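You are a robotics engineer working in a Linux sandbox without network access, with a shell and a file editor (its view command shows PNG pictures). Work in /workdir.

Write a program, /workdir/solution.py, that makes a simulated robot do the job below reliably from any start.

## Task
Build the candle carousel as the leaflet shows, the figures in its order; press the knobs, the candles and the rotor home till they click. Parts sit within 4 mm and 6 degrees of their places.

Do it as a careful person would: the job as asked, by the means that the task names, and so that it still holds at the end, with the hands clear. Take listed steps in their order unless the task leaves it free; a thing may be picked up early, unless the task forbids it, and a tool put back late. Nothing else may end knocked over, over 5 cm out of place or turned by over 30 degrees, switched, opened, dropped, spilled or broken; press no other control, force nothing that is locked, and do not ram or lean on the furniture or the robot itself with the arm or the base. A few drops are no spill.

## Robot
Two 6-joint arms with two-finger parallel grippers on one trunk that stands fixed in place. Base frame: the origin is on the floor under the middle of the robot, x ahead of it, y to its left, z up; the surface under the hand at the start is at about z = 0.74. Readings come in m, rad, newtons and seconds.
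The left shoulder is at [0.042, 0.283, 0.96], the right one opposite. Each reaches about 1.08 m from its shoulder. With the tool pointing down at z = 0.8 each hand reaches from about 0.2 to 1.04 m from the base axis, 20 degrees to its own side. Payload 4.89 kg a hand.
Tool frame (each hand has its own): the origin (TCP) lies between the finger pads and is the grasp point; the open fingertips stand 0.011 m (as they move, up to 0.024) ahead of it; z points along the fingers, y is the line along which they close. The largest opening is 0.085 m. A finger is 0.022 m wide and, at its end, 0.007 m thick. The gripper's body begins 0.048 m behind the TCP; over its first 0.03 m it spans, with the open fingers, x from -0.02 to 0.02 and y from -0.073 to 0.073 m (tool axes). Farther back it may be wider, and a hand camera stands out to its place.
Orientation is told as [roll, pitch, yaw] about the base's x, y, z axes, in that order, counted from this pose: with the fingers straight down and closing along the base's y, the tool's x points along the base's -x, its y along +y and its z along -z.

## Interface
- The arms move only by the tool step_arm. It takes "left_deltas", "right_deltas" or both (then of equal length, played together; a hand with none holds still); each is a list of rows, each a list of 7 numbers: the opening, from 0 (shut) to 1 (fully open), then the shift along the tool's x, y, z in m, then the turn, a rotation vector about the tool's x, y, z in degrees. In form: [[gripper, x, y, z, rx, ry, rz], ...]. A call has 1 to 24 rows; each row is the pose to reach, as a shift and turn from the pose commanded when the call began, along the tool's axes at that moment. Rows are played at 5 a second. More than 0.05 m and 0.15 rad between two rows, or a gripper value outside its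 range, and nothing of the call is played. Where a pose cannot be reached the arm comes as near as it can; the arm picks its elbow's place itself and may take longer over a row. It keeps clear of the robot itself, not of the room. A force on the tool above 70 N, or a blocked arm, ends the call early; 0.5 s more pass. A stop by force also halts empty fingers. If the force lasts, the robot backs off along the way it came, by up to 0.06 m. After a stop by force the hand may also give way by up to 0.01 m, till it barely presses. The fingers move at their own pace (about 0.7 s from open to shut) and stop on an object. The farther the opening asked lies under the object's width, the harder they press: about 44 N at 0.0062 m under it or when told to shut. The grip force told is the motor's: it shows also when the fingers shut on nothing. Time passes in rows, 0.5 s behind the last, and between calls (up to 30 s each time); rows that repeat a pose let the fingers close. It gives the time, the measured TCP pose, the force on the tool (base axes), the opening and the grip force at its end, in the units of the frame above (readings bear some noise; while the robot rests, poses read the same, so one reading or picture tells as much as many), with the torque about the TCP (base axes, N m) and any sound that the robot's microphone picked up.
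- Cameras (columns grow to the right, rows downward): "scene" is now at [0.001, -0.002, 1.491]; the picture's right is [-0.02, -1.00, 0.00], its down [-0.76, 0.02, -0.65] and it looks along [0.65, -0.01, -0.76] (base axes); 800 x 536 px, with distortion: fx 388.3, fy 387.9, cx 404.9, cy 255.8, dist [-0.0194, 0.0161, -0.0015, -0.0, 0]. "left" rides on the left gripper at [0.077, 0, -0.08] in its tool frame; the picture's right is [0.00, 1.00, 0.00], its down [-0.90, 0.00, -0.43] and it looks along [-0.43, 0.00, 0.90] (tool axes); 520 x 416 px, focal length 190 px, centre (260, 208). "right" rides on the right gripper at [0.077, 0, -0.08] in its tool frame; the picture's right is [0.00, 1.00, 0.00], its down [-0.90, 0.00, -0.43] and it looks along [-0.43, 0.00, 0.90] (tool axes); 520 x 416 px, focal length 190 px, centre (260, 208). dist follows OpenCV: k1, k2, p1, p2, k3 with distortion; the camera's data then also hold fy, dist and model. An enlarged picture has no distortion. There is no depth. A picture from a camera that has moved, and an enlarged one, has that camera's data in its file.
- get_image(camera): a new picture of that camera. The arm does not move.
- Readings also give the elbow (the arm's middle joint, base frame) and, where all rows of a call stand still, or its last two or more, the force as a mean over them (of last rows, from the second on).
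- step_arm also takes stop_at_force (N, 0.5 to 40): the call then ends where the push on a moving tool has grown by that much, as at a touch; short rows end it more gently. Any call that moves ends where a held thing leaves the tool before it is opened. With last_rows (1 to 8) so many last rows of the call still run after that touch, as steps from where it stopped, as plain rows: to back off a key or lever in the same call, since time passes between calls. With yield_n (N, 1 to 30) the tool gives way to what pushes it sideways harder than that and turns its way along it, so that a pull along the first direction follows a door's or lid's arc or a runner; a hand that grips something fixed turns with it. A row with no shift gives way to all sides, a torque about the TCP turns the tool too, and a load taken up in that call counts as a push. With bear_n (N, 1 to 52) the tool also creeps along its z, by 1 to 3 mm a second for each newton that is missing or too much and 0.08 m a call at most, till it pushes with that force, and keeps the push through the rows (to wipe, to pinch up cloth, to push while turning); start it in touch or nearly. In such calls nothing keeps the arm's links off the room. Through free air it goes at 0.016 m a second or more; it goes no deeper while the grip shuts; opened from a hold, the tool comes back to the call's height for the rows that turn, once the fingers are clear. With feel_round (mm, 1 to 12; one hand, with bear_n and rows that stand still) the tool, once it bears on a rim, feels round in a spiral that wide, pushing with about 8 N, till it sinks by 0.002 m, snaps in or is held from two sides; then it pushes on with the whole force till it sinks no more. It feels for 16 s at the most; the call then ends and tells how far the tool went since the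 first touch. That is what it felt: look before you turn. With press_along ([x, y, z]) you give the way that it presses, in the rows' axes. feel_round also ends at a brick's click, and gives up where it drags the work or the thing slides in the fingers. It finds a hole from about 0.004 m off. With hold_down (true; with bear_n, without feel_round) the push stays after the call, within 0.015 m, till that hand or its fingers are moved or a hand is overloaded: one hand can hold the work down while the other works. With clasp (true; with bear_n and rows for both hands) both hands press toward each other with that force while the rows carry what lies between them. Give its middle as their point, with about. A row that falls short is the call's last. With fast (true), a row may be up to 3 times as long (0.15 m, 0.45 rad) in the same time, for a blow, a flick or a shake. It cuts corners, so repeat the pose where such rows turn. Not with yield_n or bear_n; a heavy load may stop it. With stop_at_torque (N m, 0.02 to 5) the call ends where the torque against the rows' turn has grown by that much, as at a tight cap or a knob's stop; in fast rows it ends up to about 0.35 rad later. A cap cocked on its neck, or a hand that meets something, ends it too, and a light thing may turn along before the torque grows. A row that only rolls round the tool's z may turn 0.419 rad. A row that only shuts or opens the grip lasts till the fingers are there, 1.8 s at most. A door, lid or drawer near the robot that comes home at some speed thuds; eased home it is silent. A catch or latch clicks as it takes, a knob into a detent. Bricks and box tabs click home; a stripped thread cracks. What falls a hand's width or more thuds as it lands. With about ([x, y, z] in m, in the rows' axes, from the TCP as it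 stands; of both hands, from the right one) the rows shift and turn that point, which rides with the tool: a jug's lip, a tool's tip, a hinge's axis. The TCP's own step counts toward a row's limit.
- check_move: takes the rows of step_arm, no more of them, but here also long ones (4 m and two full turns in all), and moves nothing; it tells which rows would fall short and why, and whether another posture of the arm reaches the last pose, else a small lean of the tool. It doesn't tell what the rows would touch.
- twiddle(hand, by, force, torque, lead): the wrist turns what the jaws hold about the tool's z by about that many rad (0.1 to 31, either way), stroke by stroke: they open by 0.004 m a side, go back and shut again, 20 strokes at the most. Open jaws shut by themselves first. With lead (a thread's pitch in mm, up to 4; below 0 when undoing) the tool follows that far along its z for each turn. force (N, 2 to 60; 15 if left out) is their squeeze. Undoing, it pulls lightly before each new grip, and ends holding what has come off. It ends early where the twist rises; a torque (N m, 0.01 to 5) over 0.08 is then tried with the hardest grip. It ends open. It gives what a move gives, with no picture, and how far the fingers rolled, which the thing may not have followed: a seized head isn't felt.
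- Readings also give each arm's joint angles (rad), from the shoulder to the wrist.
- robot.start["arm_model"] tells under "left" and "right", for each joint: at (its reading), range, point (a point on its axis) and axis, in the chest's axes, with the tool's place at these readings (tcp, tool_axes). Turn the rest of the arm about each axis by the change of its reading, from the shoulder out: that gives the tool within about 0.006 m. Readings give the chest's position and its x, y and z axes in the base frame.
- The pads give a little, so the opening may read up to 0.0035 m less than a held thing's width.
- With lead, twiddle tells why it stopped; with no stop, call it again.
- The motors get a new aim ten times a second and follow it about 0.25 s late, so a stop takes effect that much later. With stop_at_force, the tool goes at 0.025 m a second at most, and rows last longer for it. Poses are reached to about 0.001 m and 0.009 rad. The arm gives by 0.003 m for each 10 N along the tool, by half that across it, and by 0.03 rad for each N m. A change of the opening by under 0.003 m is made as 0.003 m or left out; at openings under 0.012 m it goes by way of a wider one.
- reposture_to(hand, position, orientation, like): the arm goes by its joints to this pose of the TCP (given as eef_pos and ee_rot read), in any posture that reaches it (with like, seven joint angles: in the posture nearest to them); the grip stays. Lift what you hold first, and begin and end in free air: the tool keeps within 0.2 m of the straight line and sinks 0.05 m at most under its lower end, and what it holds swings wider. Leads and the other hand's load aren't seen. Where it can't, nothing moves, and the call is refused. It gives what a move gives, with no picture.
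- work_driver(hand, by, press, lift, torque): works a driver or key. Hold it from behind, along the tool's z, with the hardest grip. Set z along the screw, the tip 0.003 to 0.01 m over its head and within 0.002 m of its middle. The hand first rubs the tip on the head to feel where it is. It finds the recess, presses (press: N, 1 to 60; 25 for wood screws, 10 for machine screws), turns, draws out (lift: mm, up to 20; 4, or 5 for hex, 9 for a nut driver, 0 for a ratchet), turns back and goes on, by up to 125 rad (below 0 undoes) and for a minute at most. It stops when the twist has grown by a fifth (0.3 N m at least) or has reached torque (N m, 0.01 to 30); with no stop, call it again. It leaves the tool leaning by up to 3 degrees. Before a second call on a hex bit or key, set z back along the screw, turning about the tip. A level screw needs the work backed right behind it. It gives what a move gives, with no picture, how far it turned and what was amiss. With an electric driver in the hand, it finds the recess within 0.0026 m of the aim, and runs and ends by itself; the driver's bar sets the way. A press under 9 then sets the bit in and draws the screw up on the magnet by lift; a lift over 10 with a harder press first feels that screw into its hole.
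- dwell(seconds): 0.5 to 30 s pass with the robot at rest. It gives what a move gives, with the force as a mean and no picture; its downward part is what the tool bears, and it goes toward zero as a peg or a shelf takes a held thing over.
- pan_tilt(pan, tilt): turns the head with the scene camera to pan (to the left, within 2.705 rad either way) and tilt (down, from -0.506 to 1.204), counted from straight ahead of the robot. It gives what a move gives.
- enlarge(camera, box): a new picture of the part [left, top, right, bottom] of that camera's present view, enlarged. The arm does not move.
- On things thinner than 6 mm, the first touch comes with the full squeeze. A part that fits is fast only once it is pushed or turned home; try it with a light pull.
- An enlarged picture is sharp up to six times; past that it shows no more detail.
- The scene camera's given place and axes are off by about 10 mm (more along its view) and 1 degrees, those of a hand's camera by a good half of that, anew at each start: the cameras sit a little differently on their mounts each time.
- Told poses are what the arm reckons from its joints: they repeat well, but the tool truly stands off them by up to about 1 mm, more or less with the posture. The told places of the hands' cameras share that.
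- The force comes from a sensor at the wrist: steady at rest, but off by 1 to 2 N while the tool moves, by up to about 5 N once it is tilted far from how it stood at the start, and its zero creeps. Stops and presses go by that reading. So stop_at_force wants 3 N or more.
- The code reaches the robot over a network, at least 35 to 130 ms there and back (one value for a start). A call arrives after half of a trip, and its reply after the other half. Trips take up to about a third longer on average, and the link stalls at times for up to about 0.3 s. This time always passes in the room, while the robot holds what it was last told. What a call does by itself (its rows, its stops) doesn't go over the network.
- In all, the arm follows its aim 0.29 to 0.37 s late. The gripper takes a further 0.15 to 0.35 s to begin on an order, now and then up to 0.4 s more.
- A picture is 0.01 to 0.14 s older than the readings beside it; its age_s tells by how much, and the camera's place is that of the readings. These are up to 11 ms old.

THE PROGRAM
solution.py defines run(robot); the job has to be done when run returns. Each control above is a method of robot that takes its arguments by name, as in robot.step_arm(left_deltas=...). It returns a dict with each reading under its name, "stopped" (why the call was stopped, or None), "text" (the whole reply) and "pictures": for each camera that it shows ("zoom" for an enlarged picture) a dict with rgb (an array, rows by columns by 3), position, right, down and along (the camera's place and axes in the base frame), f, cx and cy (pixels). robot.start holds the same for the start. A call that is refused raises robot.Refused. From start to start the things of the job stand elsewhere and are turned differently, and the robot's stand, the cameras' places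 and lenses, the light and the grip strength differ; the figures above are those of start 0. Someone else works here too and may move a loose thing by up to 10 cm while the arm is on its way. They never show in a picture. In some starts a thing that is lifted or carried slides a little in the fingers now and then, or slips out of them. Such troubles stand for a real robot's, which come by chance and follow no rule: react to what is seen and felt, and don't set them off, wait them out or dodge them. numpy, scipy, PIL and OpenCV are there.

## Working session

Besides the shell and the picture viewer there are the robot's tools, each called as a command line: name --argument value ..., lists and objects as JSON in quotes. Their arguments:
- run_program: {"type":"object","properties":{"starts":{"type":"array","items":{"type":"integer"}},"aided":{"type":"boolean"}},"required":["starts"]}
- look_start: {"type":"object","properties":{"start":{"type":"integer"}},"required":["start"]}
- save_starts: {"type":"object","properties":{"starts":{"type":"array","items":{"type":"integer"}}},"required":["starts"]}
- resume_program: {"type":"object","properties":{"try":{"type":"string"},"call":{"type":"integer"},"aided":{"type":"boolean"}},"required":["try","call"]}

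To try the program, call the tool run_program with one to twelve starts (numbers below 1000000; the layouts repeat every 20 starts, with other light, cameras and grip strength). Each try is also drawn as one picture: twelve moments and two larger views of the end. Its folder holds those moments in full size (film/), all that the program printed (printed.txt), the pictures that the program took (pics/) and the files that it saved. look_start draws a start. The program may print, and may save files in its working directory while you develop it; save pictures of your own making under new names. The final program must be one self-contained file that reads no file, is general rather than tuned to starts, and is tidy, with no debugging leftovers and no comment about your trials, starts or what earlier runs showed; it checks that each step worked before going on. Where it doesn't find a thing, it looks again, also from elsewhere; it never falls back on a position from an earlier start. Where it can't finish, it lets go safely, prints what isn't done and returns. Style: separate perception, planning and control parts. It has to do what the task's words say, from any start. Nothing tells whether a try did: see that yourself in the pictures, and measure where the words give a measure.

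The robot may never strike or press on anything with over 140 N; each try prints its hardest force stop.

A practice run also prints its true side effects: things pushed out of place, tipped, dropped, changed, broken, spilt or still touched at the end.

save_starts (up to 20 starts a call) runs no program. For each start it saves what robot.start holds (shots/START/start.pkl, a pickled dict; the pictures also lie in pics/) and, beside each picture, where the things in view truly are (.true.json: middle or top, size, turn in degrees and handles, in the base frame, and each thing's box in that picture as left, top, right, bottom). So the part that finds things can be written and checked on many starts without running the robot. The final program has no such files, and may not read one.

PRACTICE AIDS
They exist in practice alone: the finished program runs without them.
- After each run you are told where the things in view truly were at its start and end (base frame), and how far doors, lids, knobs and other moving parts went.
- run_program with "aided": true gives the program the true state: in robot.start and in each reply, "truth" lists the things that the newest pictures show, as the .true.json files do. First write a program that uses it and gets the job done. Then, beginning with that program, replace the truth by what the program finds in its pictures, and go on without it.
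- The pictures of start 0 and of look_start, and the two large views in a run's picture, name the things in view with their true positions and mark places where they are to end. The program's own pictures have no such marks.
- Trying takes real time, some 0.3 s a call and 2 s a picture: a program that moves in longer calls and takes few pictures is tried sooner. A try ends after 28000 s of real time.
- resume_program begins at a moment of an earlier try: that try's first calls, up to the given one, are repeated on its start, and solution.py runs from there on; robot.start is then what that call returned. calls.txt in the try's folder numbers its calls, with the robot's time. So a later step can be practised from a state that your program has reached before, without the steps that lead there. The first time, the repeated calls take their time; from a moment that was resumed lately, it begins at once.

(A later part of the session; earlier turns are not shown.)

```bash
cd /workdir && sed -n 330,620p src/planner.py
```

```text
        return [] if is_on_edge(part) else list(bar_grasps(part))
    if stands_on_head(part.pose):
        return list(headstand_grasps(part))
    return list(lying_grasps(part) if is_on_side(part) else standing_grasps(GRIPS[part.kind]))


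def stance(kind, grasp):
    """How a part is stood on the table: upright, but a bar held by its faces so far aslant that it falls flat."""
    if not (kind is CROSSBAR and grasp.is_endwise):
        return np.eye(4)
    axes = turn([-np.sign(grasp.hold[1, 2]) * 50 * DEG, 0, 0])
    return make_pose(-UP * (kind.cloud @ axes[2]).min(), axes)


@dataclass(eq=False)
class Transfer:
    """A way to take a part somewhere: by which arm, held how, and to which pose."""
    part: Thing
    arm: object
    grasp: Grasp
    goal: np.ndarray
    cost: float
    to_seat: bool = False


class TransferPlanner:
    """Weighs the ways of moving one part by how near the arm comes to things at either end."""

    def __init__(self, arms, scene, part):
        self.arms, self.scene, self.part = arms, scene, part
        self.before, self.after = scene.obstacles(), scene.obstacles(part)
        self.firm = scene.obstacles(part, sway=False)
        self.known = {}

    def room(self, arm, opening, hold=None):
        """The room on the way to the part, or, given how it is held, on the way with it."""
        load = None if hold is None else Thing(self.part.kind, inverse(hold))
        return Room(self.after if load else self.before, self.scene.floor, arm.kinematics, opening, load)

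    def crowding(self, arm, tool, opening):
        """What it costs to have the hand there; it may brush a swaying spindle if it has to. Failures are avoided."""
        key = (arm, opening, (tool.round(4) + 0.0).tobytes())
            cost = Room(self.firm, self.scene.floor, arm.kinematics, opening).crowding(tool)
            if cost < np.inf and self.part.kind not in (TURNTABLE, CROSSBAR):
                cost = min(cost + AWKWARD, Room(self.after, self.scene.floor, arm.kinematics, opening).crowding(tool))
            failures = sum(np.linalg.norm(offset(pose, tool) / np.repeat((0.03, 0.4), 3)) < 1 for pose in arm.failed_at)
            self.known[key] = cost + 2 * failures

    def shaft(self, arm, tool, opening, rise, hold=None):
        """The lookout over a pose, and what the way down from there adds to the pose's crowding."""
        key = (arm, opening, (tool.round(4) + 0.0).tobytes(), rise)
            top, _ = self.room(arm, opening, hold).lookouts(tool, rise) or (None, None)
            self.known[key] = top, np.inf
            if top is not None:
                way = top[2, 3] - tool[2, 3]
                worst = max(self.crowding(arm, shifted(tool, UP * up), opening) for up in np.arange(0, way, 0.012))
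                self.known[key] = top, worst - self.crowding(arm, tool, opening) + 2 * way

    def options(self, grasps, goals_for):
        for arm, grasp in itertools.product(self.arms, grasps):
            pick = self.part.pose @ grasp.pick
            taking = 0 if arm.load else grasp.cost + arm.effort + self.crowding(arm, pick, grasp.opening)
            for goal in goals_for(grasp) if taking < np.inf else ():
                place = goal @ grasp.hold
                swing = np.arccos(np.clip((np.sum(pick[:3, :3] * place[:3, :3]) - 1) / 2, -1, 1))
                cost = taking + self.crowding(arm, place, grasp.width + RELEASE_PLAY) + 0.12 * swing
                if cost < np.inf:
                    yield Transfer(self.part, arm, grasp, goal, cost)

    def best(self, grasps, goals_for, rise):
        """The best transfer with a clear route, coming in at least `rise` over one of a grasp's goals; or None."""
        best, routes_left = None, 25
        for option in sorted(self.options(grasps, goals_for), key=lambda option: option.cost):
            if not routes_left or best and best.cost < option.cost + 0.6:
                break
            arm, grasp, pick = option.arm, option.grasp, self.part.pose @ option.grasp.pick
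            opening, place = grasp.opening, option.goal @ grasp.hold
            above_pick, taking = (pick, 0) if arm.load else self.shaft(arm, pick, opening, LOOK_RISE)
            above_goal, leaving = self.shaft(arm, place, grasp.width + RELEASE_PLAY, rise, grasp.hold)
            option.cost += taking + leaving
            if option.cost < (best.cost if best else np.inf):
                routes_left -= 1
                if (self.room(arm, grasp.width, grasp.hold).route(pick, above_goal)
                        and (arm.load or self.room(arm, opening).route(arm.aim, above_pick))):
                    best = option
        return best

    def grasps(self):
        """The grasps to choose from: just the present one if the part is in a hand."""
        arm = self.arms[0]
        if not arm.load:
            return grasps_of(self.part)
        return [Grasp(inverse(arm.load.pose), inverse(arm.load.pose), arm.width, 0.0)]

    def to_seat(self, step):
        seat, period = self.scene.seat(step), {TURNTABLE: 8, CROSSBAR: 12, ROTOR: 3}.get(step.kind, 1)
        if step is not TURNTABLE_STEP:
            seat = seat @ upright((0, 0, 0), heading((inverse(seat) @ self.scene.base.pose)[:3, 0]))
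        goals = [seat @ upright((0, 0, 0), yaw) for yaw in SPINS[::period]]
        grasps = [grasp for grasp in self.grasps()
                  if not grasp.is_endwise and (step not in FIGURE_STEPS or shows_the_peg(grasp))]
        transfer = self.best(grasps, lambda grasp: goals, rise_for(step))
        return transfer and replace(transfer, to_seat=True)

    def open_places(self):
        """Three places on the table that have the most room and lie handy for an arm, best first."""
        part, places = self.part, self.scene.places
        places = places[np.all((places[:, :2] > HANDY_AREA[0]) & (places[:, :2] < HANDY_AREA[1]), axis=1)]
        reach = np.min([np.linalg.norm((places - arm.kinematics.root)[:, :2], axis=1) for arm in self.arms], axis=0)
        room = np.minimum(cKDTree(self.after.data[:, :2]).query(places[:, :2])[0], part.kind.length / 2 + 0.11)
        merits = room - 0.05 * np.linalg.norm(places - part.middle, axis=1) - 0.6 * np.maximum(HANDY_REACH - reach, 0)
        for _ in range(3):
            place = places[merits.argmax()]
            merits[np.linalg.norm(places - place, axis=1) < 0.12] = -np.inf
            yield place

    def to_open_place(self, step=None):
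        """A transfer that stands the part up in an open place, or else lays it there so that it is handy to take."""
        part, places = self.part, [np.array([upright(place, yaw) for yaw in SPINS]) for place in self.open_places()]

        def stood_by(grasps):
            return least_awkward(self.stood_at(goals, grasps, step) for goals in places)

        stood = None if stays_lying(part) else stood_by(self.grasps())
        if is_on_side(part) or stays_lying(part):
            return stood if stood and stood.cost < 2.5 * AWKWARD else least_awkward(map(self.laid_at, places)) or stood
        if stood or self.arms[0].load:
            return stood
        return stood_by(list(rough_bar_grasps(part) if part.kind is CROSSBAR else prying_grasps(part)))

    def stood_at(self, goals, grasps, step):
        """A transfer that stands the part at one of these goals; the way on to a step's seat counts in its cost."""
        transfer = self.best(grasps, lambda grasp: goals @ stance(self.part.kind, grasp), LOOK_RISE)
        if not (transfer and step) or lies(transfer.goal):
            return transfer
        onward = TransferPlanner(self.arms, self.scene, Thing(self.part.kind, transfer.goal)).to_seat(step)
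        return onward and replace(transfer, cost=transfer.cost + onward.cost)

    def laid_at(self, goals):
        """A transfer that lays the part on its side at the handiest of these goals, with the hand on top of it."""
        troubles = np.minimum([self.trouble_taking(goal) for goal in goals], 10 * AWKWARD)
        goals = goals[troubles < troubles.min() + 1] @ lying_pose(self.part.kind)

        def goals_for(grasp):
            return goals @ upright((0, 0, 0), -heading(grasp.hold[:3, 2]))

        on_side = not self.arms[0].load and lies(self.part.pose) and not stands_on_head(self.part.pose)
        endwise = list(endwise_grasps(self.part)) if on_side and self.part.kind in (KNOB, BEARING, SNOWMAN) else []
        transfer = self.best(self.grasps() + endwise, goals_for, LOOK_RISE)
        if on_side and not transfer:
            transfer = self.best(list(freeing_grasps(self.part)), goals_for, LOOK_RISE)
        return transfer and replace(transfer, cost=transfer.cost + troubles.min() + 1)

    def trouble_taking(self, goal):
        """How crowded a hand is that takes the part, once it lies there, aslant enough to bring it upright."""
        kind, grip = self.part.kind, GRIPS[self.part.kind]
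        tool = goal @ lying_pose(kind) @ grip.tool_pose(70 if stays_lying(self.part) else 45)
        return min(self.crowding(arm, shifted(tool, UP * 5 * MM), grip.width * MM + GRASP_PLAY) for arm in self.arms)

    def up_again(self):
        """A transfer that takes a keeled-over spindle by its top and swings it up till it leans as it does at rest."""
        pose = self.part.pose
        swing = turn(unit(np.cross(pose[:3, 2], UP)) * (lean_of(pose) - RESTING_LEAN))
        foot = transform(self.scene.seat(BEARING_STEP), np.array(SPINDLE_STEP.place) * MM)
        goal = make_pose(foot, swing @ pose[:3, :3])
        grasps = [grasp for grasp in standing_grasps(GRIPS[SPINDLE]) if abs((pose @ grasp.pick)[2, 1]) < 0.1]
        return self.best(grasps, lambda grasp: [goal], LOOK_RISE)

    def in_place(self):
        """A transfer that takes hold of the part and leaves it where it is."""
        return self.best(grasps_of(self.part), lambda grasp: [self.part.pose], LOOK_RISE)

    def onto_top(self):
        """An arm, and the pose in which its shut fingertips rest on the part's top; or None."""
        top = transform(self.part.pose, UP * (self.part.kind.height + finger_reach(0)))
        options = itertools.product(self.arms, (make_pose(top, tool_axes(yaw)) for yaw in SPINS))
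        costs = [(self.crowding(arm, tool, 0) + arm.effort, arm, tool) for arm, tool in options]
        for cost, arm, tool in sorted(costs, key=lambda option: option[0]):
            if cost < np.inf and self.room(arm, 0).route(arm.aim, shifted(tool, UP * 0.02)):
                return arm, tool
        return None


def least_awkward(transfers):
    """The first of these transfers that is not awkward, else the least awkward one; or None."""
    awkward = []
    for transfer in filter(None, transfers):
        if transfer.cost < AWKWARD:
            return transfer
        awkward.append(transfer)
    return min(awkward, key=lambda transfer: transfer.cost, default=None)


def rise_for(step):
    """How high over its seat a part is brought for a look."""
    return step.depth * MM + 0.04


def shows_the_peg(grasp):
    """Whether the hand's tilt lets its camera watch the peg under a figure that is held like this."""
    return -32 * DEG < np.arctan2(-grasp.hold[2, 0], -grasp.hold[2, 2]) < 47 * DEG


def stays_lying(part):
    """Whether a part is laid, not stood, on the table: it would not stand, or is handier as it lies."""
    return part.kind in (SPINDLE, POST) or part.kind is KNOB and lies(part.pose)


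# ======================================================================================
# Planning, part 4: the way down onto a seat.
# ======================================================================================

CROSSBAR_DIP = 2.5 * DEG
RESTING_LEAN = 4.5 * DEG


def tipping(scene, figures):
    """The swing about the spindle's foot that takes the turntable to where the weight of these figures will tip it."""
    turntable, foot = scene.built[TURNTABLE_STEP].pose, make_pose(scene.built[SPINDLE_STEP].pose[:3, 3])
    heavy_side = turntable[:3, :2] @ sum(np.array(step.place[:2]) for step in figures)
    if np.linalg.norm(heavy_side) < 1:
        return np.eye(4)
    axis = unit(UP + np.tan(RESTING_LEAN) * unit(heavy_side * (1, 1, 0)))
    return foot @ make_pose(axes=turn(np.cross(turntable[:3, 2], axis))) @ inverse(foot)


def wedging(scene, spindle, side):
    """Poses of a seated spindle that shove its bearing against the ring's wall on one side, and leave it leaning there.

    A bearing that stands free in the ring may tip over under the weight of a single figure.
    """
    centre = at_height(scene.seat(BEARING_STEP), spindle[2, 3])[:3, 3]
    plumb = make_pose(centre, turn(np.cross(spindle[:3, 2], UP)) @ spindle[:3, :3])
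    return [nudged(plumb, np.r_[(side * shove + UP * lift) * MM, np.cross(UP, side) * lean * DEG])
            for shove, lift, lean in ((0, 1, -2), (2.3, 1, -2), (2.3, 1, -2), (1, 0.3, 4))]


def centring(scene, rotor):
    """Poses of a seated rotor that lift the spindle a little and set it down leaning the other way.

    Else the crossbar's play on its posts may add to the spindle's play in the crossbar.
    """
    foot, hole = (scene.seat(step)[:3, 3] for step in (SPINDLE_STEP, CROSSBAR_STEP))
    axis = unit(rotor[:3, 3] - foot)
    swing = turn(np.cross(axis, UP - 0.9 * DEG * unit(axis * (1, 1, 0))))
    swung = make_pose(hole, swing) @ make_pose(-foot - axis * (hole - foot)[2]) @ rotor
    return [shifted(pose, UP * lift * MM) for pose, lift in ((rotor, 2), (swung, 2), (swung, 2), (swung, -0.3))]


def gates_of(scene, step):
    """Where a part meets a tip or a mouth on its way down, as (pose, its own point there); and where it ends.

    The crossbar comes down aslant, so that it meets one post after the other.
    """
    seat, foot = scene.seat(step), np.zeros(3)
    if step.kind not in (TURNTABLE, CROSSBAR):
        return [(seat @ upright(UP * step.depth * MM), foot)], seat
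    spindle = scene.built[SPINDLE_STEP]
    tip = transform(spindle.pose, UP * SPINDLE.height)
    if step.kind is TURNTABLE:
        seat = upright(spindle.pose[:3, 3] + np.array(step.place) * MM, heading(seat[:3, 0]))
        return [(make_pose(tip, seat[:3, :3]), foot), (at_height(seat, tip[2] - 0.02), foot)], seat
    first, second = (transform(scene.seat(post), UP * POST.height) for post in POST_STEPS)
    seat = at_height(upright((first + second) / 2, heading(first - second)), seat[2, 3])
    aslant, holes = seat[:3, :3] @ turn([0, CROSSBAR_DIP, 0]), np.c_[SOCKET_PLACES, (0, 0)] * MM
    gates = [(make_pose(top - aslant @ hole, aslant), hole) for top, hole in zip((tip, first, second), (foot, *holes))]
    return gates, seat


class HoleSearch:
    """Where to aim next, given where a hole was expected, within what doubt, and where a part did not go in."""

    SPOTS = table_grid(np.array([(-4, -4), (4.1, 4.1)]) * MM, 0.25 * MM, 0).reshape(-1, 3)

    def __init__(self, expected, doubt):
        self.spots = self.SPOTS + expected
        self.odds = np.exp(-np.linalg.norm(self.SPOTS, axis=1) / doubt)

    def caught_from(self, spots):
        return np.exp(-(np.linalg.norm((spots[..., None, :] - self.spots)[..., :2], axis=-1) / (0.85 * MM)) ** 4)

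    def rule_out(self, spot):
        self.odds *= 1 - 0.9 * self.caught_from(spot)

    def best_spot(self):
        return self.spots[np.argmax(self.caught_from(self.spots) @ self.odds)]
```

```bash
cd /workdir && cat src/vision.py
```

```text
from leaflet import *
# ======================================================================================
# Perception, part 1: views, and fitting a known shape to the edges in them.
# ======================================================================================

SHAPE_DOUBT = 0.3 * MM
MOUNT_DOUBT = (0.006, 0.006, 0.01, 0.012, 0.012, 0.012)


class Camera:
    """A hand camera: its told mount, the correction found for it, and how it sees the table's colour."""

    def __init__(self, picture, tool):
        self.mount = inverse(tool) @ told_pose(picture)
        self.optics = picture["f"], picture["cx"], picture["cy"]
        self.size = picture["rgb"].shape[1::-1]
        self.correction = np.eye(4)
        self.table_tone = np.zeros(3)

    def box_around(self, tool, points, room):
        """The part of the picture that shows these points with some room (m) around them."""
        focal, cx, cy = self.optics
        local = transform(inverse(tool @ self.mount @ self.correction), points)
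        depth = np.maximum(local[:, 2:], 0.02)
        pixels, pad = local[:, :2] / depth * focal + (cx, cy), focal * room / depth
        low, high = (pixels - pad).min(axis=0), (pixels + pad).max(axis=0)
        size = np.array(self.size, float)
        half = size / 2 * np.clip(((high - low) / size).max(), 1 / 6, 1)
        centre = np.clip((low + high) / 2, half, size - half)
        return [int(round(value)) for value in (*(centre - half), *(centre + half))]


def told_pose(picture):
    left, _, right = np.linalg.svd(np.c_[picture["right"], picture["down"], picture["along"]])
    return make_pose(picture["position"], left @ right)


def tone_of(rgb):
    """Log brightness, log red / green and log green / blue."""
    logs = np.log(rgb.astype(np.float32) + 6)
    red, green, blue = logs[..., 0], logs[..., 1], logs[..., 2]
    return np.stack([logs.mean(axis=-1), red - green, green - blue], axis=-1)


def ramp(value, zero, one):
    return np.clip((value - zero) / (one - zero), 0, 1)


def lookup(image, pixels):
    """Bilinear samples of an image at an array of (column, row)."""
    flat = pixels.reshape(-1, 2).astype(np.float32)
    padded = np.zeros((-(-max(len(flat), 1) // 1024) * 1024, 2), np.float32)
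    padded[:len(flat)] = flat
    samples = cv2.remap(image, padded.reshape(-1, 1024, 2), None, cv2.INTER_LINEAR, borderMode=cv2.BORDER_REPLICATE)
    return samples.reshape(len(padded), -1)[:len(flat)].reshape(pixels.shape[:-1] + image.shape[2:])


# Colours, told by their tone relative to the table top, which cancels the light and the camera's cast.
COLOURS = {
    "red": lambda light, red, yellow: ramp(red, 0.4, 0.65),
    "green": lambda light, red, yellow: ramp(red, -0.3, -0.5),
    "white": lambda light, red, yellow: ramp(yellow, -0.06, -0.16) * ramp(red, 0.02, -0.05)
    * ramp(red, -0.45, -0.3) * ramp(light, -0.9, -0.6),
    "black": lambda light, red, yellow: ramp(light, -0.2, -0.55) * ramp(red + yellow, -0.12, -0.3)
    * ramp(red, -0.45, -0.3),
    "walnut": lambda light, red, yellow: ramp(light, -0.12, -0.32) * ramp(red - 0.5 * yellow, 0.04, 0.12)
    * ramp(red, 0.85, 0.6),
    "brass": lambda light, red, yellow: ramp(yellow, 0.2, 0.5) * ramp(red, -0.4, -0.25),
    "beech": lambda light, red, yellow: ramp(yellow, 0.04, 0.1) * ramp(yellow, 0.55, 0.4) * ramp(red, 0.02, 0.06)
    * ramp(red, 0.45, 0.3),
    "pale": lambda light, red, yellow: ramp(light, -0.1, 0.35) * ramp(yellow, -0.32, -0.22),
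    "paper": lambda light, red, yellow: ndimage.binary_fill_holes((red + yellow < -0.18) & (light > -1.2)),
    "table": lambda light, red, yellow: ramp(np.abs(red), 0.13, 0.08) * ramp(np.abs(yellow), 0.17, 0.11)
    * ramp(light, -0.9, -0.6),
}


class View:
    """One picture with the camera's place; the hand that carries the camera, and its load, hide part of it."""

    def __init__(self, picture, camera, opening, load=None):
        self.rgb, self.camera, self.told = picture["rgb"], camera, told_pose(picture)
        self.focal = picture["f"]
        self.centre = np.array([picture["cx"], picture["cy"]]) - 0.5
        self.size = np.array(self.rgb.shape[1::-1])
        self.tool = self.told @ inverse(camera.mount)
        self.screens = [([block for block, _ in hand_blocks(opening) if block not in CAMERA_BLOCKS], self.tool)]
        if load:
            self.screens.append((load.kind.solids, self.tool @ load.pose))
        self.cache = {}
        self.mask([])

    @property
    def pose(self):
        return self.told @ self.camera.correction

    def project(self, points):
        local = transform(inverse(self.pose), points)
        return local[..., :2] / np.maximum(local[..., 2:], 1e-3) * self.focal + self.centre

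    def shows(self, pixels, border=2):
        return np.all((pixels > border) & (pixels < self.size - 1 - border), axis=-1)

    def mask(self, things, bare=()):
        """Takes what the hand and these things cover out of the search, but for where bare things lie on top."""
        self.masked = np.zeros(self.rgb.shape[:2], np.uint8)
        layers = [(thing.kind.solids, thing.pose, int(thing not in bare))
                  for thing in sorted([*things, *bare], key=lambda thing: thing.middle[2])]
        for solids, frame, covered in layers + [(*screen, 1) for screen in self.screens]:
            for solid in solids:
                points = transform(frame, solid.shell)
                points = points[transform(inverse(self.pose), points)[:, 2] > 0.01]
                if len(points) > 2:
                    hull = cv2.convexHull(np.round(self.project(points)).astype(np.int32))
                    cv2.fillConvexPoly(self.masked, hull, covered)
                    cv2.polylines(self.masked, [hull], True, covered, 1 + 2 * covered)

    def pixel_size(self, point):
        return max(transform(inverse(self.pose), point)[2], 0.02) / self.focal

    def smooth(self, blur):
        blur = round(2 * blur) / 2
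        if blur not in self.cache:
            self.cache[blur] = cv2.GaussianBlur(np.log(self.rgb.astype(np.float32) + 25), (0, 0), blur)
        return self.cache[blur]

    def colour(self, name):
        if name not in self.cache:
            tone = tone_of(cv2.GaussianBlur(self.rgb, (0, 0), 0.8)) - self.camera.table_tone
            self.cache[name] = COLOURS[name](*np.moveaxis(tone, -1, 0)).astype(np.float32)
        return self.cache[name]

    def outline(self, kind, pose, others=()):
        """The visible edges of a thing, as points and tangents in its own frame."""
        place = self.pose[:3, 3]
        eye = transform(inverse(pose), place)
        spacing = max(4 * self.pixel_size(transform(pose, kind.middle)), 0.6 * MM)
        points, tangents = map(np.vstack, zip(*(solid.edges(eye, spacing) for solid in kind.solids)))
        keep = self.shows(self.project(transform(pose, points)))
        points, tangents = points[keep], tangents[keep]
        screens = [(kind.solids, pose), *self.screens, *((other.kind.solids, other.pose) for other in others)]
        for (solids, frame), margin in zip(screens, [0.15 * MM] + [-0.4 * MM] * len(screens)):
            into = inverse(frame)
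            keep = ~hidden_by(solids, transform(into @ pose, points), transform(into, place), margin)
            points, tangents = points[keep], tangents[keep]
        return points, tangents

    def normals(self, points, tangents):
        run = unit(self.project(points + 0.1 * MM * tangents) - self.project(points))
        return np.stack([run[..., 1], -run[..., 0]], axis=-1)

    def match(self, points, tangents, reach):
        """Finds an edge within `reach` pixels of each point.

        Gives how each point's image moves across its edge as the point moves, the gaps, and the contrasts.
        """
        pixels, normals = self.project(points), self.normals(points, tangents)
        offsets = np.arange(-np.ceil(2 * reach) - 3, np.ceil(2 * reach) + 4) / 2
        across = pixels[:, None] + offsets[:, None] * normals[:, None]
        along = normals[:, None, ::-1] * (1.5, -1.5)
        profile = sum(lookup(self.smooth(1.0), across + k * along) for k in (-1, 0, 1)) / 3
        slope, offsets = np.linalg.norm(profile[:, 2:] - profile[:, :-2], axis=-1), offsets[1:-1]
        peaks = (slope[:, 1:-1] >= slope[:, :-2]) & (slope[:, 1:-1] >= slope[:, 2:])
        merit = np.sqrt(slope[:, 1:-1]) * peaks * np.exp(-(offsets[1:-1] / reach) ** 2)
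        rows, best = np.arange(len(points)), merit.argmax(axis=1) + 1
        before, peak, after = (slope[rows, best + k] for k in (-1, 0, 1))
        gaps = offsets[best] + 0.25 * np.clip((before - after) / np.minimum(before - 2 * peak + after, -1e-9), -2, 2)
        return self.motion(points, normals), gaps, ramp(peak * (merit.max(axis=1) > 0), 0.012, 0.045)

    def motion(self, points, directions):
        """How fast each point's image moves in its direction as the point moves along x, y and z."""
        slant = np.sum(directions * (self.project(points) - self.centre), axis=1, keepdims=True) / self.focal
        depth = transform(inverse(self.pose), points)[:, 2:]
        return np.c_[directions, -slant] @ self.pose[:3, :3].T * self.focal / depth


@dataclass(eq=False)
class Thing:
    """A thing at a pose; quality is the share of its visible outline that was found on edges."""
    kind: Kind
    pose: np.ndarray
    quality: float = 1.0

    @property
    def middle(self):
        return transform(self.pose, self.kind.middle)

    @property
    def cloud(self):
        return transform(self.pose, self.kind.cloud)


def shifts(*vectors):
    """Ways in which a pose may be off, as rows of (shift, turn), each one standard deviation long."""
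    return np.c_[np.array(vectors, float), np.zeros((len(vectors), 3))]


def turns(pose, pivot, *vectors):
    return np.c_[np.cross(vectors, pose[:3, 3] - pivot), np.array(vectors, float)]


def best_aligned(kind, poses, views, step, others=(), pull=0.0):
    """Of nearby poses, `step` metres apart, the one whose outline lies on the most edges, with its score.

    pull: the share of its score that a pose loses for each metre that it is from the middle one.
    """
    poses = np.array(poses)
    nominal, scores = poses[len(poses) // 2], np.zeros(len(poses))
    for view in views:
        points, tangents = view.outline(kind, nominal, others)
        if len(points) < 8:
            continue
        pick = np.linspace(0, len(points) - 1, min(len(points), 220)).astype(int)
        points, tangents = points[pick], tangents[pick]
        blur = np.clip(0.45 * step / view.pixel_size(transform(nominal, kind.middle)), 1.0, 5.0)
        image = view.smooth(blur)
        for chunk in np.array_split(np.arange(len(poses)), len(poses) // 1500 + 1):
            axes = poses[chunk, :3, :3].transpose(0, 2, 1)
            world = points @ axes + poses[chunk, None, :3, 3]
            pixels, normals = view.project(world), blur * view.normals(world, tangents @ axes)
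            across, along = (np.linalg.norm(lookup(image, pixels + d) - lookup(image, pixels - d), axis=-1)
                             for d in (normals, normals[..., ::-1] * (1, -1)))
            contrast = np.maximum(across - along, 0)
            scores[chunk] += np.sum(contrast / (contrast + 0.12) * view.shows(pixels), axis=1)
    scores = (scores + 1) * (1 - pull * np.linalg.norm((poses - nominal)[:, :3] @ np.r_[kind.middle, 1], axis=1))
    return scores.max(), poses[scores.argmax()]


def edge_equations(view, pose, outline, reach):
    """Weighted least-squares rows for a shift and turn of the pose, and how many points sit on edges."""
    points, tangents = transform(pose, outline[0]), outline[1] @ pose[:3, :3].T
    doubt = SHAPE_DOUBT / view.pixel_size(points.mean(axis=0))
    reach = max(reach, 1.5 * doubt)
    motion, gaps, contrast = view.match(points, tangents, reach)
    weights = contrast / (1 + (gaps / (0.35 * reach)) ** 2) * min(1.0, 60 / len(points)) / (0.6 ** 2 + doubt ** 2)
    rows = np.c_[motion, np.cross(points - pose[:3, 3], motion)]
    return rows, gaps, weights, np.sum(contrast * ramp(np.abs(gaps) / max(1.0, 0.7 * doubt), 1.8, 1.0))


def fit(thing, views, freedom, start=None, slack=1.5 * MM, others=()):
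    """Refines a thing's pose on the edges, within `freedom` of its present pose."""
    pose = thing.pose if start is None else start
    state = np.linalg.lstsq(freedom.T, offset(thing.pose, pose), rcond=None)[0]
    for round_, share in enumerate((1, 1, 0.7, 0.5, 0.35, 0.25, 0.2, 0.2)):
        if round_ in (0, 3):
            outlines = [(view, view.outline(thing.kind, pose, others)) for view in views]
            outlines = [(view, outline) for view, outline in outlines if len(outline[0]) >= 8]
        system, pull, found = np.eye(len(state)), -state, 0.0
        for view, outline in outlines:
            reach = np.clip(share * slack / view.pixel_size(transform(pose, thing.kind.middle)), 2.0, 14.0)
            rows, gaps, weights, hits = edge_equations(view, pose, outline, reach)
            rows = rows @ freedom.T
            system, pull, found = system + rows.T * weights @ rows, pull + rows.T @ (weights * gaps), found + hits
        step = np.linalg.solve(system, pull)
        state, pose = state + step, nudged(pose, step @ freedom)
    return Thing(thing.kind, pose, found / max(sum(len(outline[0]) for _, outline in outlines), 1))


def pose_grid(pose, *sweeps):
    """Poses around one pose; each sweep is (row of shift and turn for one step, steps to either side)."""
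    ranges = [np.arange(-count, count + 1) for _, count in sweeps]
    steps = np.array(list(itertools.product(*ranges))) @ np.array([row for row, _ in sweeps])
    poses = np.tile(np.eye(4), (len(steps), 1, 1))
    poses[:, :3, :3] = Rotation.from_rotvec(steps[:, 3:]).as_matrix() @ pose[:3, :3]
    poses[:, :3, 3] = pose[:3, 3] + steps[:, :3]
    return poses


def point_equations(view, pose, points, targets):
    """Least-squares rows, gaps and weights that bring points of a thing onto given pixels."""
    points, directions = np.tile(transform(pose, points), (2, 1)), np.repeat(np.eye(2), len(points), axis=0)
    motion = view.motion(points, directions)
    gaps = np.sum((np.tile(targets, (2, 1)) - view.project(points)) * directions, axis=1)
    return np.c_[motion, np.cross(points - pose[:3, 3], motion)], gaps, np.ones(len(gaps))


def calibration_step(prior, pose, equations, base_doubt):
    """One step toward the camera mounts and the base pose that meet each (view, rows, gaps, weights)."""
    cameras = list(dict.fromkeys(view.camera for view, *_ in equations))
    doubts = np.r_[base_doubt, np.tile(MOUNT_DOUBT, len(cameras))]
    system = np.eye(len(doubts))
    pull = -np.concatenate([offset(prior, pose), *(offset(np.eye(4), each.correction) for each in cameras)]) / doubts
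    for view, rows, gaps, weights in equations:
        axes, lever = view.pose[:3, :3], pose[:3, 3] - view.pose[:3, 3]
        own = -np.c_[rows[:, :3] @ axes, (rows[:, 3:] + np.cross(lever, rows[:, :3])) @ axes]
        rows = np.hstack([rows, *(own * (each is view.camera) for each in cameras)]) * doubts
        system, pull = system + rows.T * weights @ rows, pull + rows.T @ (weights * gaps)
    steps = (np.linalg.solve(system, pull) * doubts).reshape(-1, 6)
    for camera, step in zip(cameras, steps[1:]):
        camera.correction = camera.correction @ nudged(np.eye(4), step)
    return nudged(pose, steps[0])


def calibrate(views, base, slack, base_doubt, sightings=()):
    """Finds the cameras' true mounts, with the base's pose, from views of the base from several sides.

    sightings: (view, the base where that view shows it), to start from if a mount is far off.
    """
    pose, points = base.pose, circle(70, 25) * MM
    targets = [(view, view.project(transform(seen.pose, points))) for view, seen in sightings]
    for _ in range(3 if targets else 0):
        equations = [(view, *point_equations(view, pose, points, pixels)) for view, pixels in targets]
        pose = calibration_step(base.pose, pose, equations, base_doubt)
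    for round_, share in enumerate((1, 1, 0.7, 0.5, 0.3, 0.2, 0.1, 0.1, 0.1, 0.1)):
        if round_ in (0, 4):
            outlines = [(view, view.outline(BASE, pose)) for view in views]
            outlines = [(view, outline) for view, outline in outlines if len(outline[0]) >= 40]
        reaches = [np.clip(share * slack / view.pixel_size(pose[:3, 3]), 2.0, 10.0) for view, _ in outlines]
        found = [(view, *edge_equations(view, pose, outline, reach))
                 for (view, outline), reach in zip(outlines, reaches)]
        pose = calibration_step(base.pose, pose, [each[:4] for each in found], base_doubt)
    return Thing(BASE, pose, sum(each[4] for each in found) / max(sum(len(outline[0]) for _, outline in outlines), 1))
```

```bash
cd /workdir && cat src/arm.py tmp/dev.py tmp/st.py tmp/h4.py tmp/h5.py tmp/ed.py
```

```text
from planner import *
# ======================================================================================
# Control, part 1: one arm.
# ======================================================================================

FULL_OPENING = 0.085
ROWS_PER_CALL = 24
SIDE_GIVE = 0.2 * MM
MOST_JOLTS = 3


class Trouble(Exception):
    """Something did not go as planned, so that the step has to be tried anew; `part` is a loose part to look for."""

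    def __init__(self, message, part=None):
        super().__init__(message)
        self.part = part


class Slip(Trouble):
    """A part has left the fingers."""


class Arm:
    """Plays paths, keeps track of the commanded pose (`aim`) and of what it holds, and takes pictures.

    target: the pose at which it is about to take or put in a part; failed_at: the targets at which that failed;
    misses: the failures since it took its load; jolts: the calls in a row that an overload has ended.
    """

    def __init__(self, robot, name):
        self.robot, self.name = robot, name
        self.clicked, self.jolts = False, 0
        self.bias, self.sightings = np.zeros(3), [np.c_[np.zeros((3, 3)), 0.2 * np.eye(3), np.zeros(3)]]
        self.read(robot.start)
        self.aim, self.opening = self.pose, FULL_OPENING
        self.kinematics = Kinematics(robot.start["arm_model"][name], np.array(robot.start["chest position"]))
        self.camera = Camera(robot.start["pictures"][name], self.pose)
        self.load = self.load_width = self.taken_from = None
        self.parked, self.target, self.failed_at, self.misses = False, None, [], 0

    @property
    def effort(self):
        return 0.3 * self.parked

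    @property
    def carried(self):
        """The load where it is now."""
        return Thing(self.load.kind, self.pose @ self.load.pose)

    def read(self, reply):
        axes = Rotation.from_euler("xyz", reply[f"{self.name}_ee_rot"]).as_matrix() @ tool_axes(0)
        self.pose = make_pose(reply[f"{self.name}_eef_pos"] + self.bias, axes)
        self.force = np.array(reply[f"{self.name}_wrist_force"])
        self.width = reply[f"{self.name}_width"]
        for sound in re.findall(r"snap|click|pop", str(reply.get("heard"))):
            self.clicked = sound != "pop"

    def deltas(self, poses):
        steps = [inverse(self.aim) @ pose for pose in poses]
        rows = [[self.opening / FULL_OPENING, *step[:3, 3], *turn_vector(step[:3, :3]) / DEG] for step in steps]
        return {f"{self.name}_deltas": np.array(rows).tolist()}

    def play(self, poses, **options):
        """Plays one row for each pose, as far as they are within reach; tells whether all of them ran."""
        if self.jolts >= MOST_JOLTS:
            raise Trouble(f"the {self.name} arm is stuck")
        rows = self.within_reach(poses)
        for first in range(0, len(rows), ROWS_PER_CALL):
            chunk = rows[first:first + ROWS_PER_CALL]
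            try:
                reply = self.robot.step_arm(**self.deltas(chunk), **options)
            except self.robot.Refused as refusal:
                raise Trouble(f"a move was refused ({refusal})") from refusal
            self.read(reply)
            felt = reply["stopped"] and "as much as was asked" in reply["stopped"]
            self.aim = self.got_to(chunk[-1]) if felt else self.pose if reply["stopped"] else chunk[-1]
            if self.load and (self.width < 0.45 * self.load_width or "left the tool" in str(reply["stopped"])):
                part, self.load = self.carried, None
                raise Slip(f"the {part.kind.name} slipped out of the fingers", part)
            self.jolts = self.jolts + 1 if reply["stopped"] and not felt else 0
            if reply["stopped"]:
                return False
        return len(rows) == len(poses)

    def within_reach(self, poses):
        reaches = self.kinematics.reaches
        return list(itertools.takewhile(reaches, poses)) if reaches(self.aim) else poses

    def got_to(self, end):
        """The pose on the way from the aim to `end` that the tool has come to."""
        run = (end - self.aim)[:3, 3]
        return between(self.aim, end, (self.pose - self.aim)[:3, 3] @ run / max(run @ run, 1e-12))

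    def move(self, *corners, stride=0.04):
        """Moves through free air and comes to rest."""
        poses = rows_along([self.aim, *corners], stride) + [corners[-1]]
        if len(self.within_reach(poses)) < len(poses):
            raise Trouble("a move is out of reach")
        arrived = self.play(poses)
        miss = np.linalg.norm((self.pose - self.aim)[:3, 3])
        self.aim = between(self.aim, self.pose, 0.25 if miss < 2 * MM else 1.0)
        if not arrived or miss > 5 * MM:
            raise Trouble("the arm did not arrive")

    def feel(self, goal, stride, force):
        """Moves straight toward a pose till something pushes back; tells whether it got there."""
        before, way = self.force, unit((goal - self.aim)[:3, 3])
        arrived = self.play(rows_along([self.aim, goal], stride, stride / 0.1), stop_at_force=force)
        return arrived and (before - self.force) @ way < force / 2

    def steady(self, goal, point):
        """Nudges the tool so that a point that rides with it comes nearer to where the goal has it."""
        for _ in range(2):
            miss = transform(goal, point) - transform(self.pose, point)
            if np.hypot(*miss[:2]) > 0.45 * MM:
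                self.play([shifted(self.aim, 0.8 * miss * (1, 1, 0.5))])

    def sink(self, way, limit):
        """Goes this far in small steps, giving way to side forces; tells whether the push stayed under `limit`."""
        before, end, along = self.force, self.pose[:3, 3] + way, unit(way)
        for _ in range(12):
            push = self.force - before
            if -push @ along > limit:
                break
            if (end - self.pose[:3, 3]) @ along < 0.7 * MM:
                return True
            side = push - (push @ along) * along
            give = side * SIDE_GIVE * (np.linalg.norm(side) > 1)
            self.play([shifted(self.aim, along * min(1.5 * MM, way @ along) + give)])
        return False

    def ease_off(self, push):
        """Lessens a downward push till the arm gives by this much at most."""
        self.play([at_height(self.aim, max(self.aim[2, 3], self.pose[2, 3] - push))])

    def set_fingers(self, opening):
        self.opening = opening
        self.play([self.aim])

    def reconcile(self, picture):
        """The told places of camera and tool differ by the camera's mount and by a small bias; this refines both."""
        self.sightings.append(np.c_[self.pose[:3, :3], np.eye(3), picture["position"] - self.pose[:3, 3] + self.bias])
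        rows = np.vstack(self.sightings)
        self.camera.mount[:3, 3], bias = np.linalg.lstsq(rows[:, :6], rows[:, 6], rcond=None)[0].reshape(2, 3)
        self.pose, self.aim = shifted(self.pose, bias - self.bias), shifted(self.aim, bias - self.bias)
        self.bias = bias

    def view(self, box, through_load=False):
        picture = self.robot.enlarge(camera=self.name, box=box)["pictures"]["zoom"]
        self.reconcile(picture)
        return View(picture, self.camera, self.width, None if through_load else self.load)

    def look_at(self, points, room, through_load=False):
        return self.view(self.camera.box_around(self.pose, points, room), through_load)
# ---- development footer (never in the final file)
import pickle, sys, time, traceback, io
np.set_printoptions(precision=1,suppress=True,linewidth=200)
DEV=dict(resume=None,stop=None,verbose=True)
KINDS={k.name:k for k in list(globals().values()) if isinstance(k,Kind)}
class Proxy:
    def __init__(s,robot,n=0): s._r=robot; s.n=n; s.start=robot.start; s.Refused=robot.Refused; s.log=[]; s.last=None; s.pics={}
    def __getattr__(s,name):
        f=getattr(s._r,name)
        def call(**kw):
            r=f(**kw); s.n+=1; s.last=r
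            for p in r.get('pictures',{}).values(): p['n']=s.n; s.pics[s.n]=cv2.imencode('.jpg',p['rgb'][...,::-1],[cv2.IMWRITE_JPEG_QUALITY,98,cv2.IMWRITE_JPEG_SAMPLING_FACTOR,cv2.IMWRITE_JPEG_SAMPLING_FACTOR_444])[1]
            s.log.append((s.n,name,kw,{k:({c:{a:b for a,b in p.items() if a!='rgb'} for c,p in v.items()} if k=='pictures' else v) for k,v in r.items()}))
            if name not in('enlarge','get_image'):
                odd=[l for l in r['text'].split('\n') if not l.startswith(('t:','left_','right_','chest','head pan','left joints','right joints'))]
                odd=[l for l in odd if 'by as much as was asked' not in l and not l.startswith(('hardest press','stops so far'))]
                if odd: say('  !',' | '.join(odd)[:400])
            return r
        return call
PX=[None]; FITS=[]
def say(*a): print('[%d]'%PX[0].n,*a)
class P_(pickle.Pickler):
    def persistent_id(s,o):
        if isinstance(o,Proxy): return 'robot'
        if isinstance(o,Kind): return 'k'+o.name
        if isinstance(o,Step): return 's%d'%LEAFLET.index(o)
        if isinstance(o,type) and globals().get(o.__name__) is o: return 'c'+o.__name__
class U_(pickle.Unpickler):
    def persistent_load(s,p): return PX[0] if p=='robot' else KINDS[p[1:]] if p[0]=='k' else LEAFLET[int(p[1:])] if p[0]=='s' else globals()[p[1:]]
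def dvec(a,b): return np.r_[(b[:3,3]-a[:3,3])*1000,turn_vector(b[:3,:3]@a[:3,:3].T)/DEG]
def eul(T):
    a=Rotation.from_matrix(T[:3,:3]@tool_axes(0)).as_euler('ZXY')/DEG; return '%.0f/%.0f/%.0f'%(a[0],-a[2],a[1])
_vinit=View.__init__
def vinit(s,picture,camera,opening,load=None):
    _vinit(s,picture,camera,opening,load); s.rec=dict(n=picture.get('n'),pic={k:v for k,v in picture.items() if k!='rgb'},opening=opening,load=load and (load.kind.name,load.pose))
View.__init__=vinit
def vrec(v): return dict(v.rec,mount=v.camera.mount,corr=v.camera.correction.copy(),tone=v.camera.table_tone)
_fit=fit
def fit(thing,views,freedom,start=None,slack=1.5*MM,others=()):
    r=_fit(thing,views,freedom,start,slack,others); who=sys._getframe(1).f_code.co_name
    if who=='measure_seated': thing=sys._getframe(1).f_locals['part']
    if len(views)<15 and who!='recalibrate' and sys._getframe(2).f_code.co_name!='<genexpr>':
        FITS.append(dict(n=PX[0].n,who=who,kind=thing.kind.name,prior=thing.pose,start=start,pose=r.pose,q=r.quality,freedom=freedom,slack=slack,views=[vrec(v) for v in views],others=[(o.kind.name,o.pose) for o in others]))
        if DEV['verbose']: say('  fit#%d'%(len(FITS)-1),who,thing.kind.name,'q%.2f'%r.quality,dvec(thing.pose,r.pose))
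    return r
_cal=calibrate
def calibrate(views,base,*a):
    r=_cal(views,base,*a); camera=views[0].camera
    if len(views)<10:
        FITS.append(dict(n=PX[0].n,who='cal',kind='base',prior=base.pose,pose=r.pose,q=r.quality,views=[vrec(v) for v in views],others=[]))
        say('  cal',len(views),'q%.2f'%r.quality,dvec(base.pose,r.pose),dvec(np.eye(4),camera.correction))
    return r
def wrap_method(cls,name,before=None,after=None):
    f=getattr(cls,name)
    def g(s,*a,**k):
        if before: before(s,*a,**k)
        r=f(s,*a,**k)
        if after: after(s,r,*a,**k)
        return r
    setattr(cls,name,g)
def where(s): return (inverse(W[0].scene.base.pose)@s.carried.pose)[:3,3]*1000
wrap_method(Arm,'sink',after=lambda s,r,*a:say('  sink',r,'F',s.force,'part',where(s)))
def after_play(s,r,poses,**o):
    if DEV['verbose'] and s.load and (o.get('stop_at_force')==6 or not r) or sys._getframe(2).f_code.co_name=='press':
        h=vis(s.pose)
        if s.load and W[0].scene: h=(inverse(W[0].scene.base.pose)@s.carried.pose)[:3,3]*1000
        say('  play',len(poses),o.get('stop_at_force',''),r,'F',s.force,'w%.1f'%(s.width*1000),'err',dvec(s.aim,s.pose)[:3],'part',h)
wrap_method(Arm,'play',after=after_play)
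wrap_method(Builder,'plan',after=lambda s,r,part,*a:r and say(' plan',part.kind.name,r.arm.name,'pick',eul(part.pose@r.grasp.pick),'place',eul(r.goal@r.grasp.hold),'cost %.1f'%r.cost,'' if r.to_seat else 'STAGING'))
class Halt(BaseException): pass
def before_build(s,step):
    i=LEAFLET.index(step); say('STEP',i,step.kind.name,'t=%.0f'%PX[0].last['t'] if PX[0].last and 't' in PX[0].last else '')
    with open('state_%d.pkl'%i,'wb') as f: P_(f).dump((PX[0].n,s))
    if DEV['stop']==i: raise Halt
wrap_method(Builder,'build',before=before_build,after=lambda s,r,step:step in s.scene.built and say(' built',step.kind.name,dvec(np.eye(4),inverse(s.scene.seat(step))@s.scene.built[step].pose)[:3],'lean %.1f'%(lean_of(s.scene.built[step].pose)/DEG)))
W=[None]
def after_watch(s,r,arm,step,*a):
    T=s.scene.built[step.host].pose; out=unit(T[:3,:3]@(np.array(step.place)*(1,1,0))); d=((arm.carried.pose if arm.load else s.scene.seat(step))-s.scene.seat(step))[:3,3]*1000
    say('  peg tipped %.1f'%(r*1000),'fig out/on/up',np.array([d@out,d@np.cross(T[:3,2],out),d@T[:3,2]-10]),'lean %.1f'%(lean_of(T)/DEG),'z %.1f'%(vis(T)[2]))
wrap_method(Builder,'watch_peg',after=after_watch)
_open=Scene.open_steps.fget
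Scene.open_steps=property(lambda s:[x for x in _open(s) if DEV.get('only') is None or LEAFLET.index(x) in DEV['only']])
def vis(T): return (inverse(W[0].scene.base.pose)@T)[:3,3]*1000
wrap_method(Scene,'is_home',after=lambda s,r,step:say('  home' if r else '  NOT HOME',step.kind.name,dvec(np.eye(4),inverse(s.seat(step))@s.built[step].pose)))
wrap_method(Scene,'undo',before=lambda s,step:say('  UNDO',step.kind.name))
wrap_method(Builder,'press_from_above',after=lambda s,r,step:say('  TOP PRESS',step.kind.name,r.clicked))
NREC=[0]
def before_recover(s,trouble):
    NREC[0]+=1
    with open('state_r%d.pkl'%NREC[0],'wb') as f: P_(f).dump((PX[0].n,s))
    if NREC[0]>DEV.get('maxrec',99): raise Halt
def after_recover(s,r,trouble):
    say(' recovered; loose:','WANTED' if s.scene.wanted and not s.working_arm.load else '',[k.name for k in s.scene.wanted])
    if DEV.get('halt_lost') and s.scene.wanted and not s.working_arm.load: raise Halt
wrap_method(Job,'recover',before=before_recover,after=after_recover)
STOCK=[]
def before_stock(s,views,*a):
    STOCK.append(1)
    with open('stock_%d.pkl'%len(STOCK),'wb') as f: P_(f).dump((PX[0].n,(s,[vrec(v) for v in views])))
wrap_method(Scene,'take_stock',before=before_stock)
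def after_confirm(s,r,part,views):
    new=[t for t in s.loose if t.kind is part.kind and np.linalg.norm(t.middle-part.middle)<.02]
    say('  CONFIRM',part.kind.name,len(views),(part.middle*1000).round(),'lean %.0f q%.2f'%(lean_of(part.pose)/DEG,part.quality),'->',[((t.middle*1000).round().tolist(),round(lean_of(t.pose)/DEG),round(float(t.quality),2)) for t in new])
    with open('confirm_%d.pkl'%PX[0].n,'wb') as f: P_(f).dump((PX[0].n,(s,part,[vrec(v) for v in views])))
wrap_method(Scene,'confirm',after=after_confirm)
wrap_method(Builder,'__init__',after=lambda s,r,*a:W.__setitem__(0,s))
SLIP={}; RNG=[None]; NSLIP=Counter()
def after_grip(s,r,arm,part,grasp):
    k=part.kind.name; SLIP.pop(arm,None)
    if RNG[0].random()<DEV.get('slip',0) and k in DEV.get('slip_kinds',[k]) and NSLIP[k]<DEV.get('slip_max',1)*sum(x.kind is part.kind for x in LEAFLET):
        SLIP[arm]=int(RNG[0].integers(*DEV.get('slip_rows',(3,15)))); NSLIP[k]+=1
wrap_method(Builder,'grip',after=after_grip)
_play=Arm.play
def play(s,poses,**o):
    if s.load and s in SLIP:
        k=SLIP[s]
        if k>=len(poses): SLIP[s]-=len(poses)
        else:
            del SLIP[s]; d=s.deltas(poses[:k+3])
            for row in d[s.name+'_deltas'][k:]: row[0]=min(1,(s.width+.008)/FULL_OPENING)
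            s.read(s.robot.step_arm(**d)); s.aim=s.pose; part,s.load=s.carried,None
            say('  FORCED SLIP',part.kind.name,(part.middle*1000).round())
            raise Slip(f"the {part.kind.name} slipped out of the fingers",part)
    return _play(s,poses,**o)
Arm.play=play
_run=run
def run(robot):
    PX[0]=px=Proxy(robot); t0=time.time(); out=sys.stdout; sys.stdout=buf=io.StringIO()
    RNG[0]=np.random.default_rng(int(robot.start['pictures']['scene']['rgb'].sum())+DEV.get('seed',0))
    try:
        if DEV.get('exp'): DEV['exp'](px)
        elif DEV['resume']:
            d,i=DEV['resume']; px.n,w=U_(open('/workdir/runs/%s/state_%d.pkl'%(d,i),'rb')).load(); W[0]=w
            w.work(); w.finish()
        else: _run(px)
    except Halt: pass
    except Exception:
        print('Error',traceback.format_exc()[-DEV.get('tb',300):]); P_(open('state_err.pkl','wb')).dump((px.n,W[0]))
    if PX[0].last: print('END t=%.0f'%max(e[3].get('t',0) for e in px.log), 'open',[x.kind.name for x in W[0].scene.open_steps] if W[0].scene else None)
    sys.stdout=out; print(''.join(l for l in buf.getvalue().splitlines(True) if any(w in l for w in DEV.get('keys',('!','Trouble','Error','Not done','NOT'))))[-700:]); open('full.txt','w').write(buf.getvalue())
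    print('real %.0f s, cpu %.0f, calls %d, pics %d'%(time.time()-t0,time.process_time(),px.n,len(px.pics)))
    pickle.dump(dict(log=px.log,pics=px.pics,fits=FITS,start={k:v for k,v in px.start.items() if k!='pictures'}),open('log.pkl','wb'))
def peek(arm,tag):
    if not DEV.get('peek') or not arm.load or arm.load.kind.name not in DEV['peek'] or abs(arm.pose[2,2])>.8: return
    px=PX[0]; p=px.start['pictures']['scene']; T=told_pose(p); foot=arm.carried.pose[:3,3]
    l=transform(inverse(T),foot+UP*.02); u,v=l[:2]/l[2]*p['f']+(p['cx'],p['cy'])
    r=px._r.enlarge(camera='scene',box=[int(u-66),int(v-44),int(u+67),int(v+45)]); px.n+=1
    cv2.imwrite('peek_%d.jpg'%px.n,r['pictures']['zoom']['rgb'][...,::-1])
    tr=[t for t in r.get('truth',[]) if arm.load.kind.name in str(t) or 'bearing' in str(t)]
    say('  PEEK',tag,'model mid',(arm.carried.middle*1000).round(1),'foot',(foot*1000).round(1),str(tr)[:600])
wrap_method(Arm,'sink',before=lambda s,*a:peek(s,'hover'),after=lambda s,r,*a:peek(s,'sunk'))
_off=Scene.off_axis
def off_axis(s,step):
    if step not in s.built: return 0.0
    r=_off(s,step); say('  OFF AXIS %.1f'%(r*1000),vis(make_pose(s.built[step].middle))[:2],'bar',vis(s.built[CROSSBAR_STEP].pose)[:2] if CROSSBAR_STEP in s.built else None); return r+DEV.get('off_extra',0)
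Scene.off_axis=off_axis
wrap_method(Builder,'right_rotor',after=lambda s,r:say('  RIGHTED rotor'))
wrap_method(Scene,'find_seated',after=lambda s,r,step,*a:step in s.built and say('  SEATED AFTER ALL',step.kind.name))
# offline: exec the dev build and load a state pickle
import os,sys; os.environ['OMP_NUM_THREADS']='1'
import types
M=types.ModuleType('<run_path>'); sys.modules['<run_path>']=M
exec(compile(open('/workdir/solution.py').read(),'solution.py','exec'),M.__dict__)
globals().update({k:v for k,v in M.__dict__.items() if not k.startswith('__')})
class _PX: n=0; last=None
PX[0]=_PX()
def state(run,i):
    return U_(open('/workdir/runs/%s/state_%s.pkl'%(run,i),'rb')).load()[1]
def getlog(s): return pickle.load(open('/workdir/runs/%s/log.pkl'%s,'rb'))
def pose_at(L,n,name):
    r=[e for e in L['log'] if e[0]<=n and e[1]!='enlarge'][-1][3]
    return make_pose(r[name+'_eef_pos'],Rotation.from_euler('xyz',r[name+'_ee_rot']).as_matrix()@tool_axes(0))
Scene.refuted=[]
Scene.bystanders=cKDTree(np.zeros((0,2)))
exec(open('/workdir/tmp/st.py').read())
w=state('050_start121','r3'); sc=w.scene
part=[p for p in sc.loose if p.kind is BEARING][0]
print(part.middle*1000, [ (a.name,a.parked,a.target is not None,len(a.failed_at),eul(a.aim),a.aim[:3,3]*1000) for a in w.arms])
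for t in sc.things: print(t.kind.name,t.middle*1000, round(heading(t.pose[:3,0])/DEG))
print('clutter near',(np.linalg.norm(sc.clutter[:,:2]-part.middle[:2],axis=1)<.15).sum())
pl=TransferPlanner(w.arms,sc,part)
for arm in w.arms:
    gs=grasps_of(part)
    ok=[g for g in gs if pl.crowding(arm,part.pose@g.pick,g.opening)<np.inf]
    print(arm.name,len(gs),len(ok),[(eul(part.pose@g.pick),round(float(pl.crowding(arm,part.pose@g.pick,g.opening)),1),round(float(pl.shaft(arm,part.pose@g.pick,g.opening,LOOK_RISE)[1]),1)) for g in ok[:20]])
t=w.plan(part,BEARING_STEP,0); arm=t.arm; arm.opening=t.grasp.opening
room=w.room(arm); top,(a,b)=room.lookouts(part.pose@t.grasp.pick,LOOK_RISE)
print(top[:3,3]*1000,[bool(room.route(arm.aim,x)) for x in (top,a,b)],[len(room.tops(x)) for x in (top,a,b)])
exec(open('/workdir/tmp/st.py').read())
w=state('050_start114','r6'); sc=w.scene
part=[p for p in sc.loose if p.kind is CROSSBAR][0]
print(part.middle*1000, heading(part.pose[:3,0])/DEG, part.pose[2,:3]*100)
for t in sc.things: 
    if t.kind in (STAND,RACK,BASE,ROTOR): print(t.kind.name,t.pose[:3,3]*1000, round(heading(t.pose[:3,0])/DEG))
print('clutter near',(np.linalg.norm(sc.clutter[:,:2]-part.middle[:2],axis=1)<.15).sum())
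pl=TransferPlanner(w.arms,sc,part)
for gs in (grasps_of(part),list(rough_bar_grasps(part))):
  for arm in w.arms:
    ok=[g for g in gs if pl.crowding(arm,part.pose@g.pick,g.opening)<np.inf]
    print(arm.name,len(gs),len(ok),[(eul(part.pose@g.pick),round(float(pl.crowding(arm,part.pose@g.pick,g.opening)),1),round(float(pl.shaft(arm,part.pose@g.pick,g.opening,LOOK_RISE)[1]),1)) for g in ok[:20]])
    g=gs[0]; tool=part.pose@g.pick; p=arm.kinematics.posture(tool); print(p and Room(pl.firm,sc.floor,arm.kinematics,g.opening).gaps(tool,p[1],True)*1000)
def _path(f): return '/workdir/'+(f if '.' in f else 'src/%s.py'%f)
def sub(f,a,b,n=1):
    f=_path(f); t=open(f).read(); assert t.count(a)>=1,(f,a); open(f,'w').write(t.replace(a,b,n))
def redef(f,start,end,new):
    """replace from the line starting with `start` up to (not including) `end` (None: EOF)"""
    f=_path(f); t=open(f).read(); i=t.index(start); j=t.index(end,i+1) if end else len(t); open(f,'w').write(t[:i]+new+t[j:])
```

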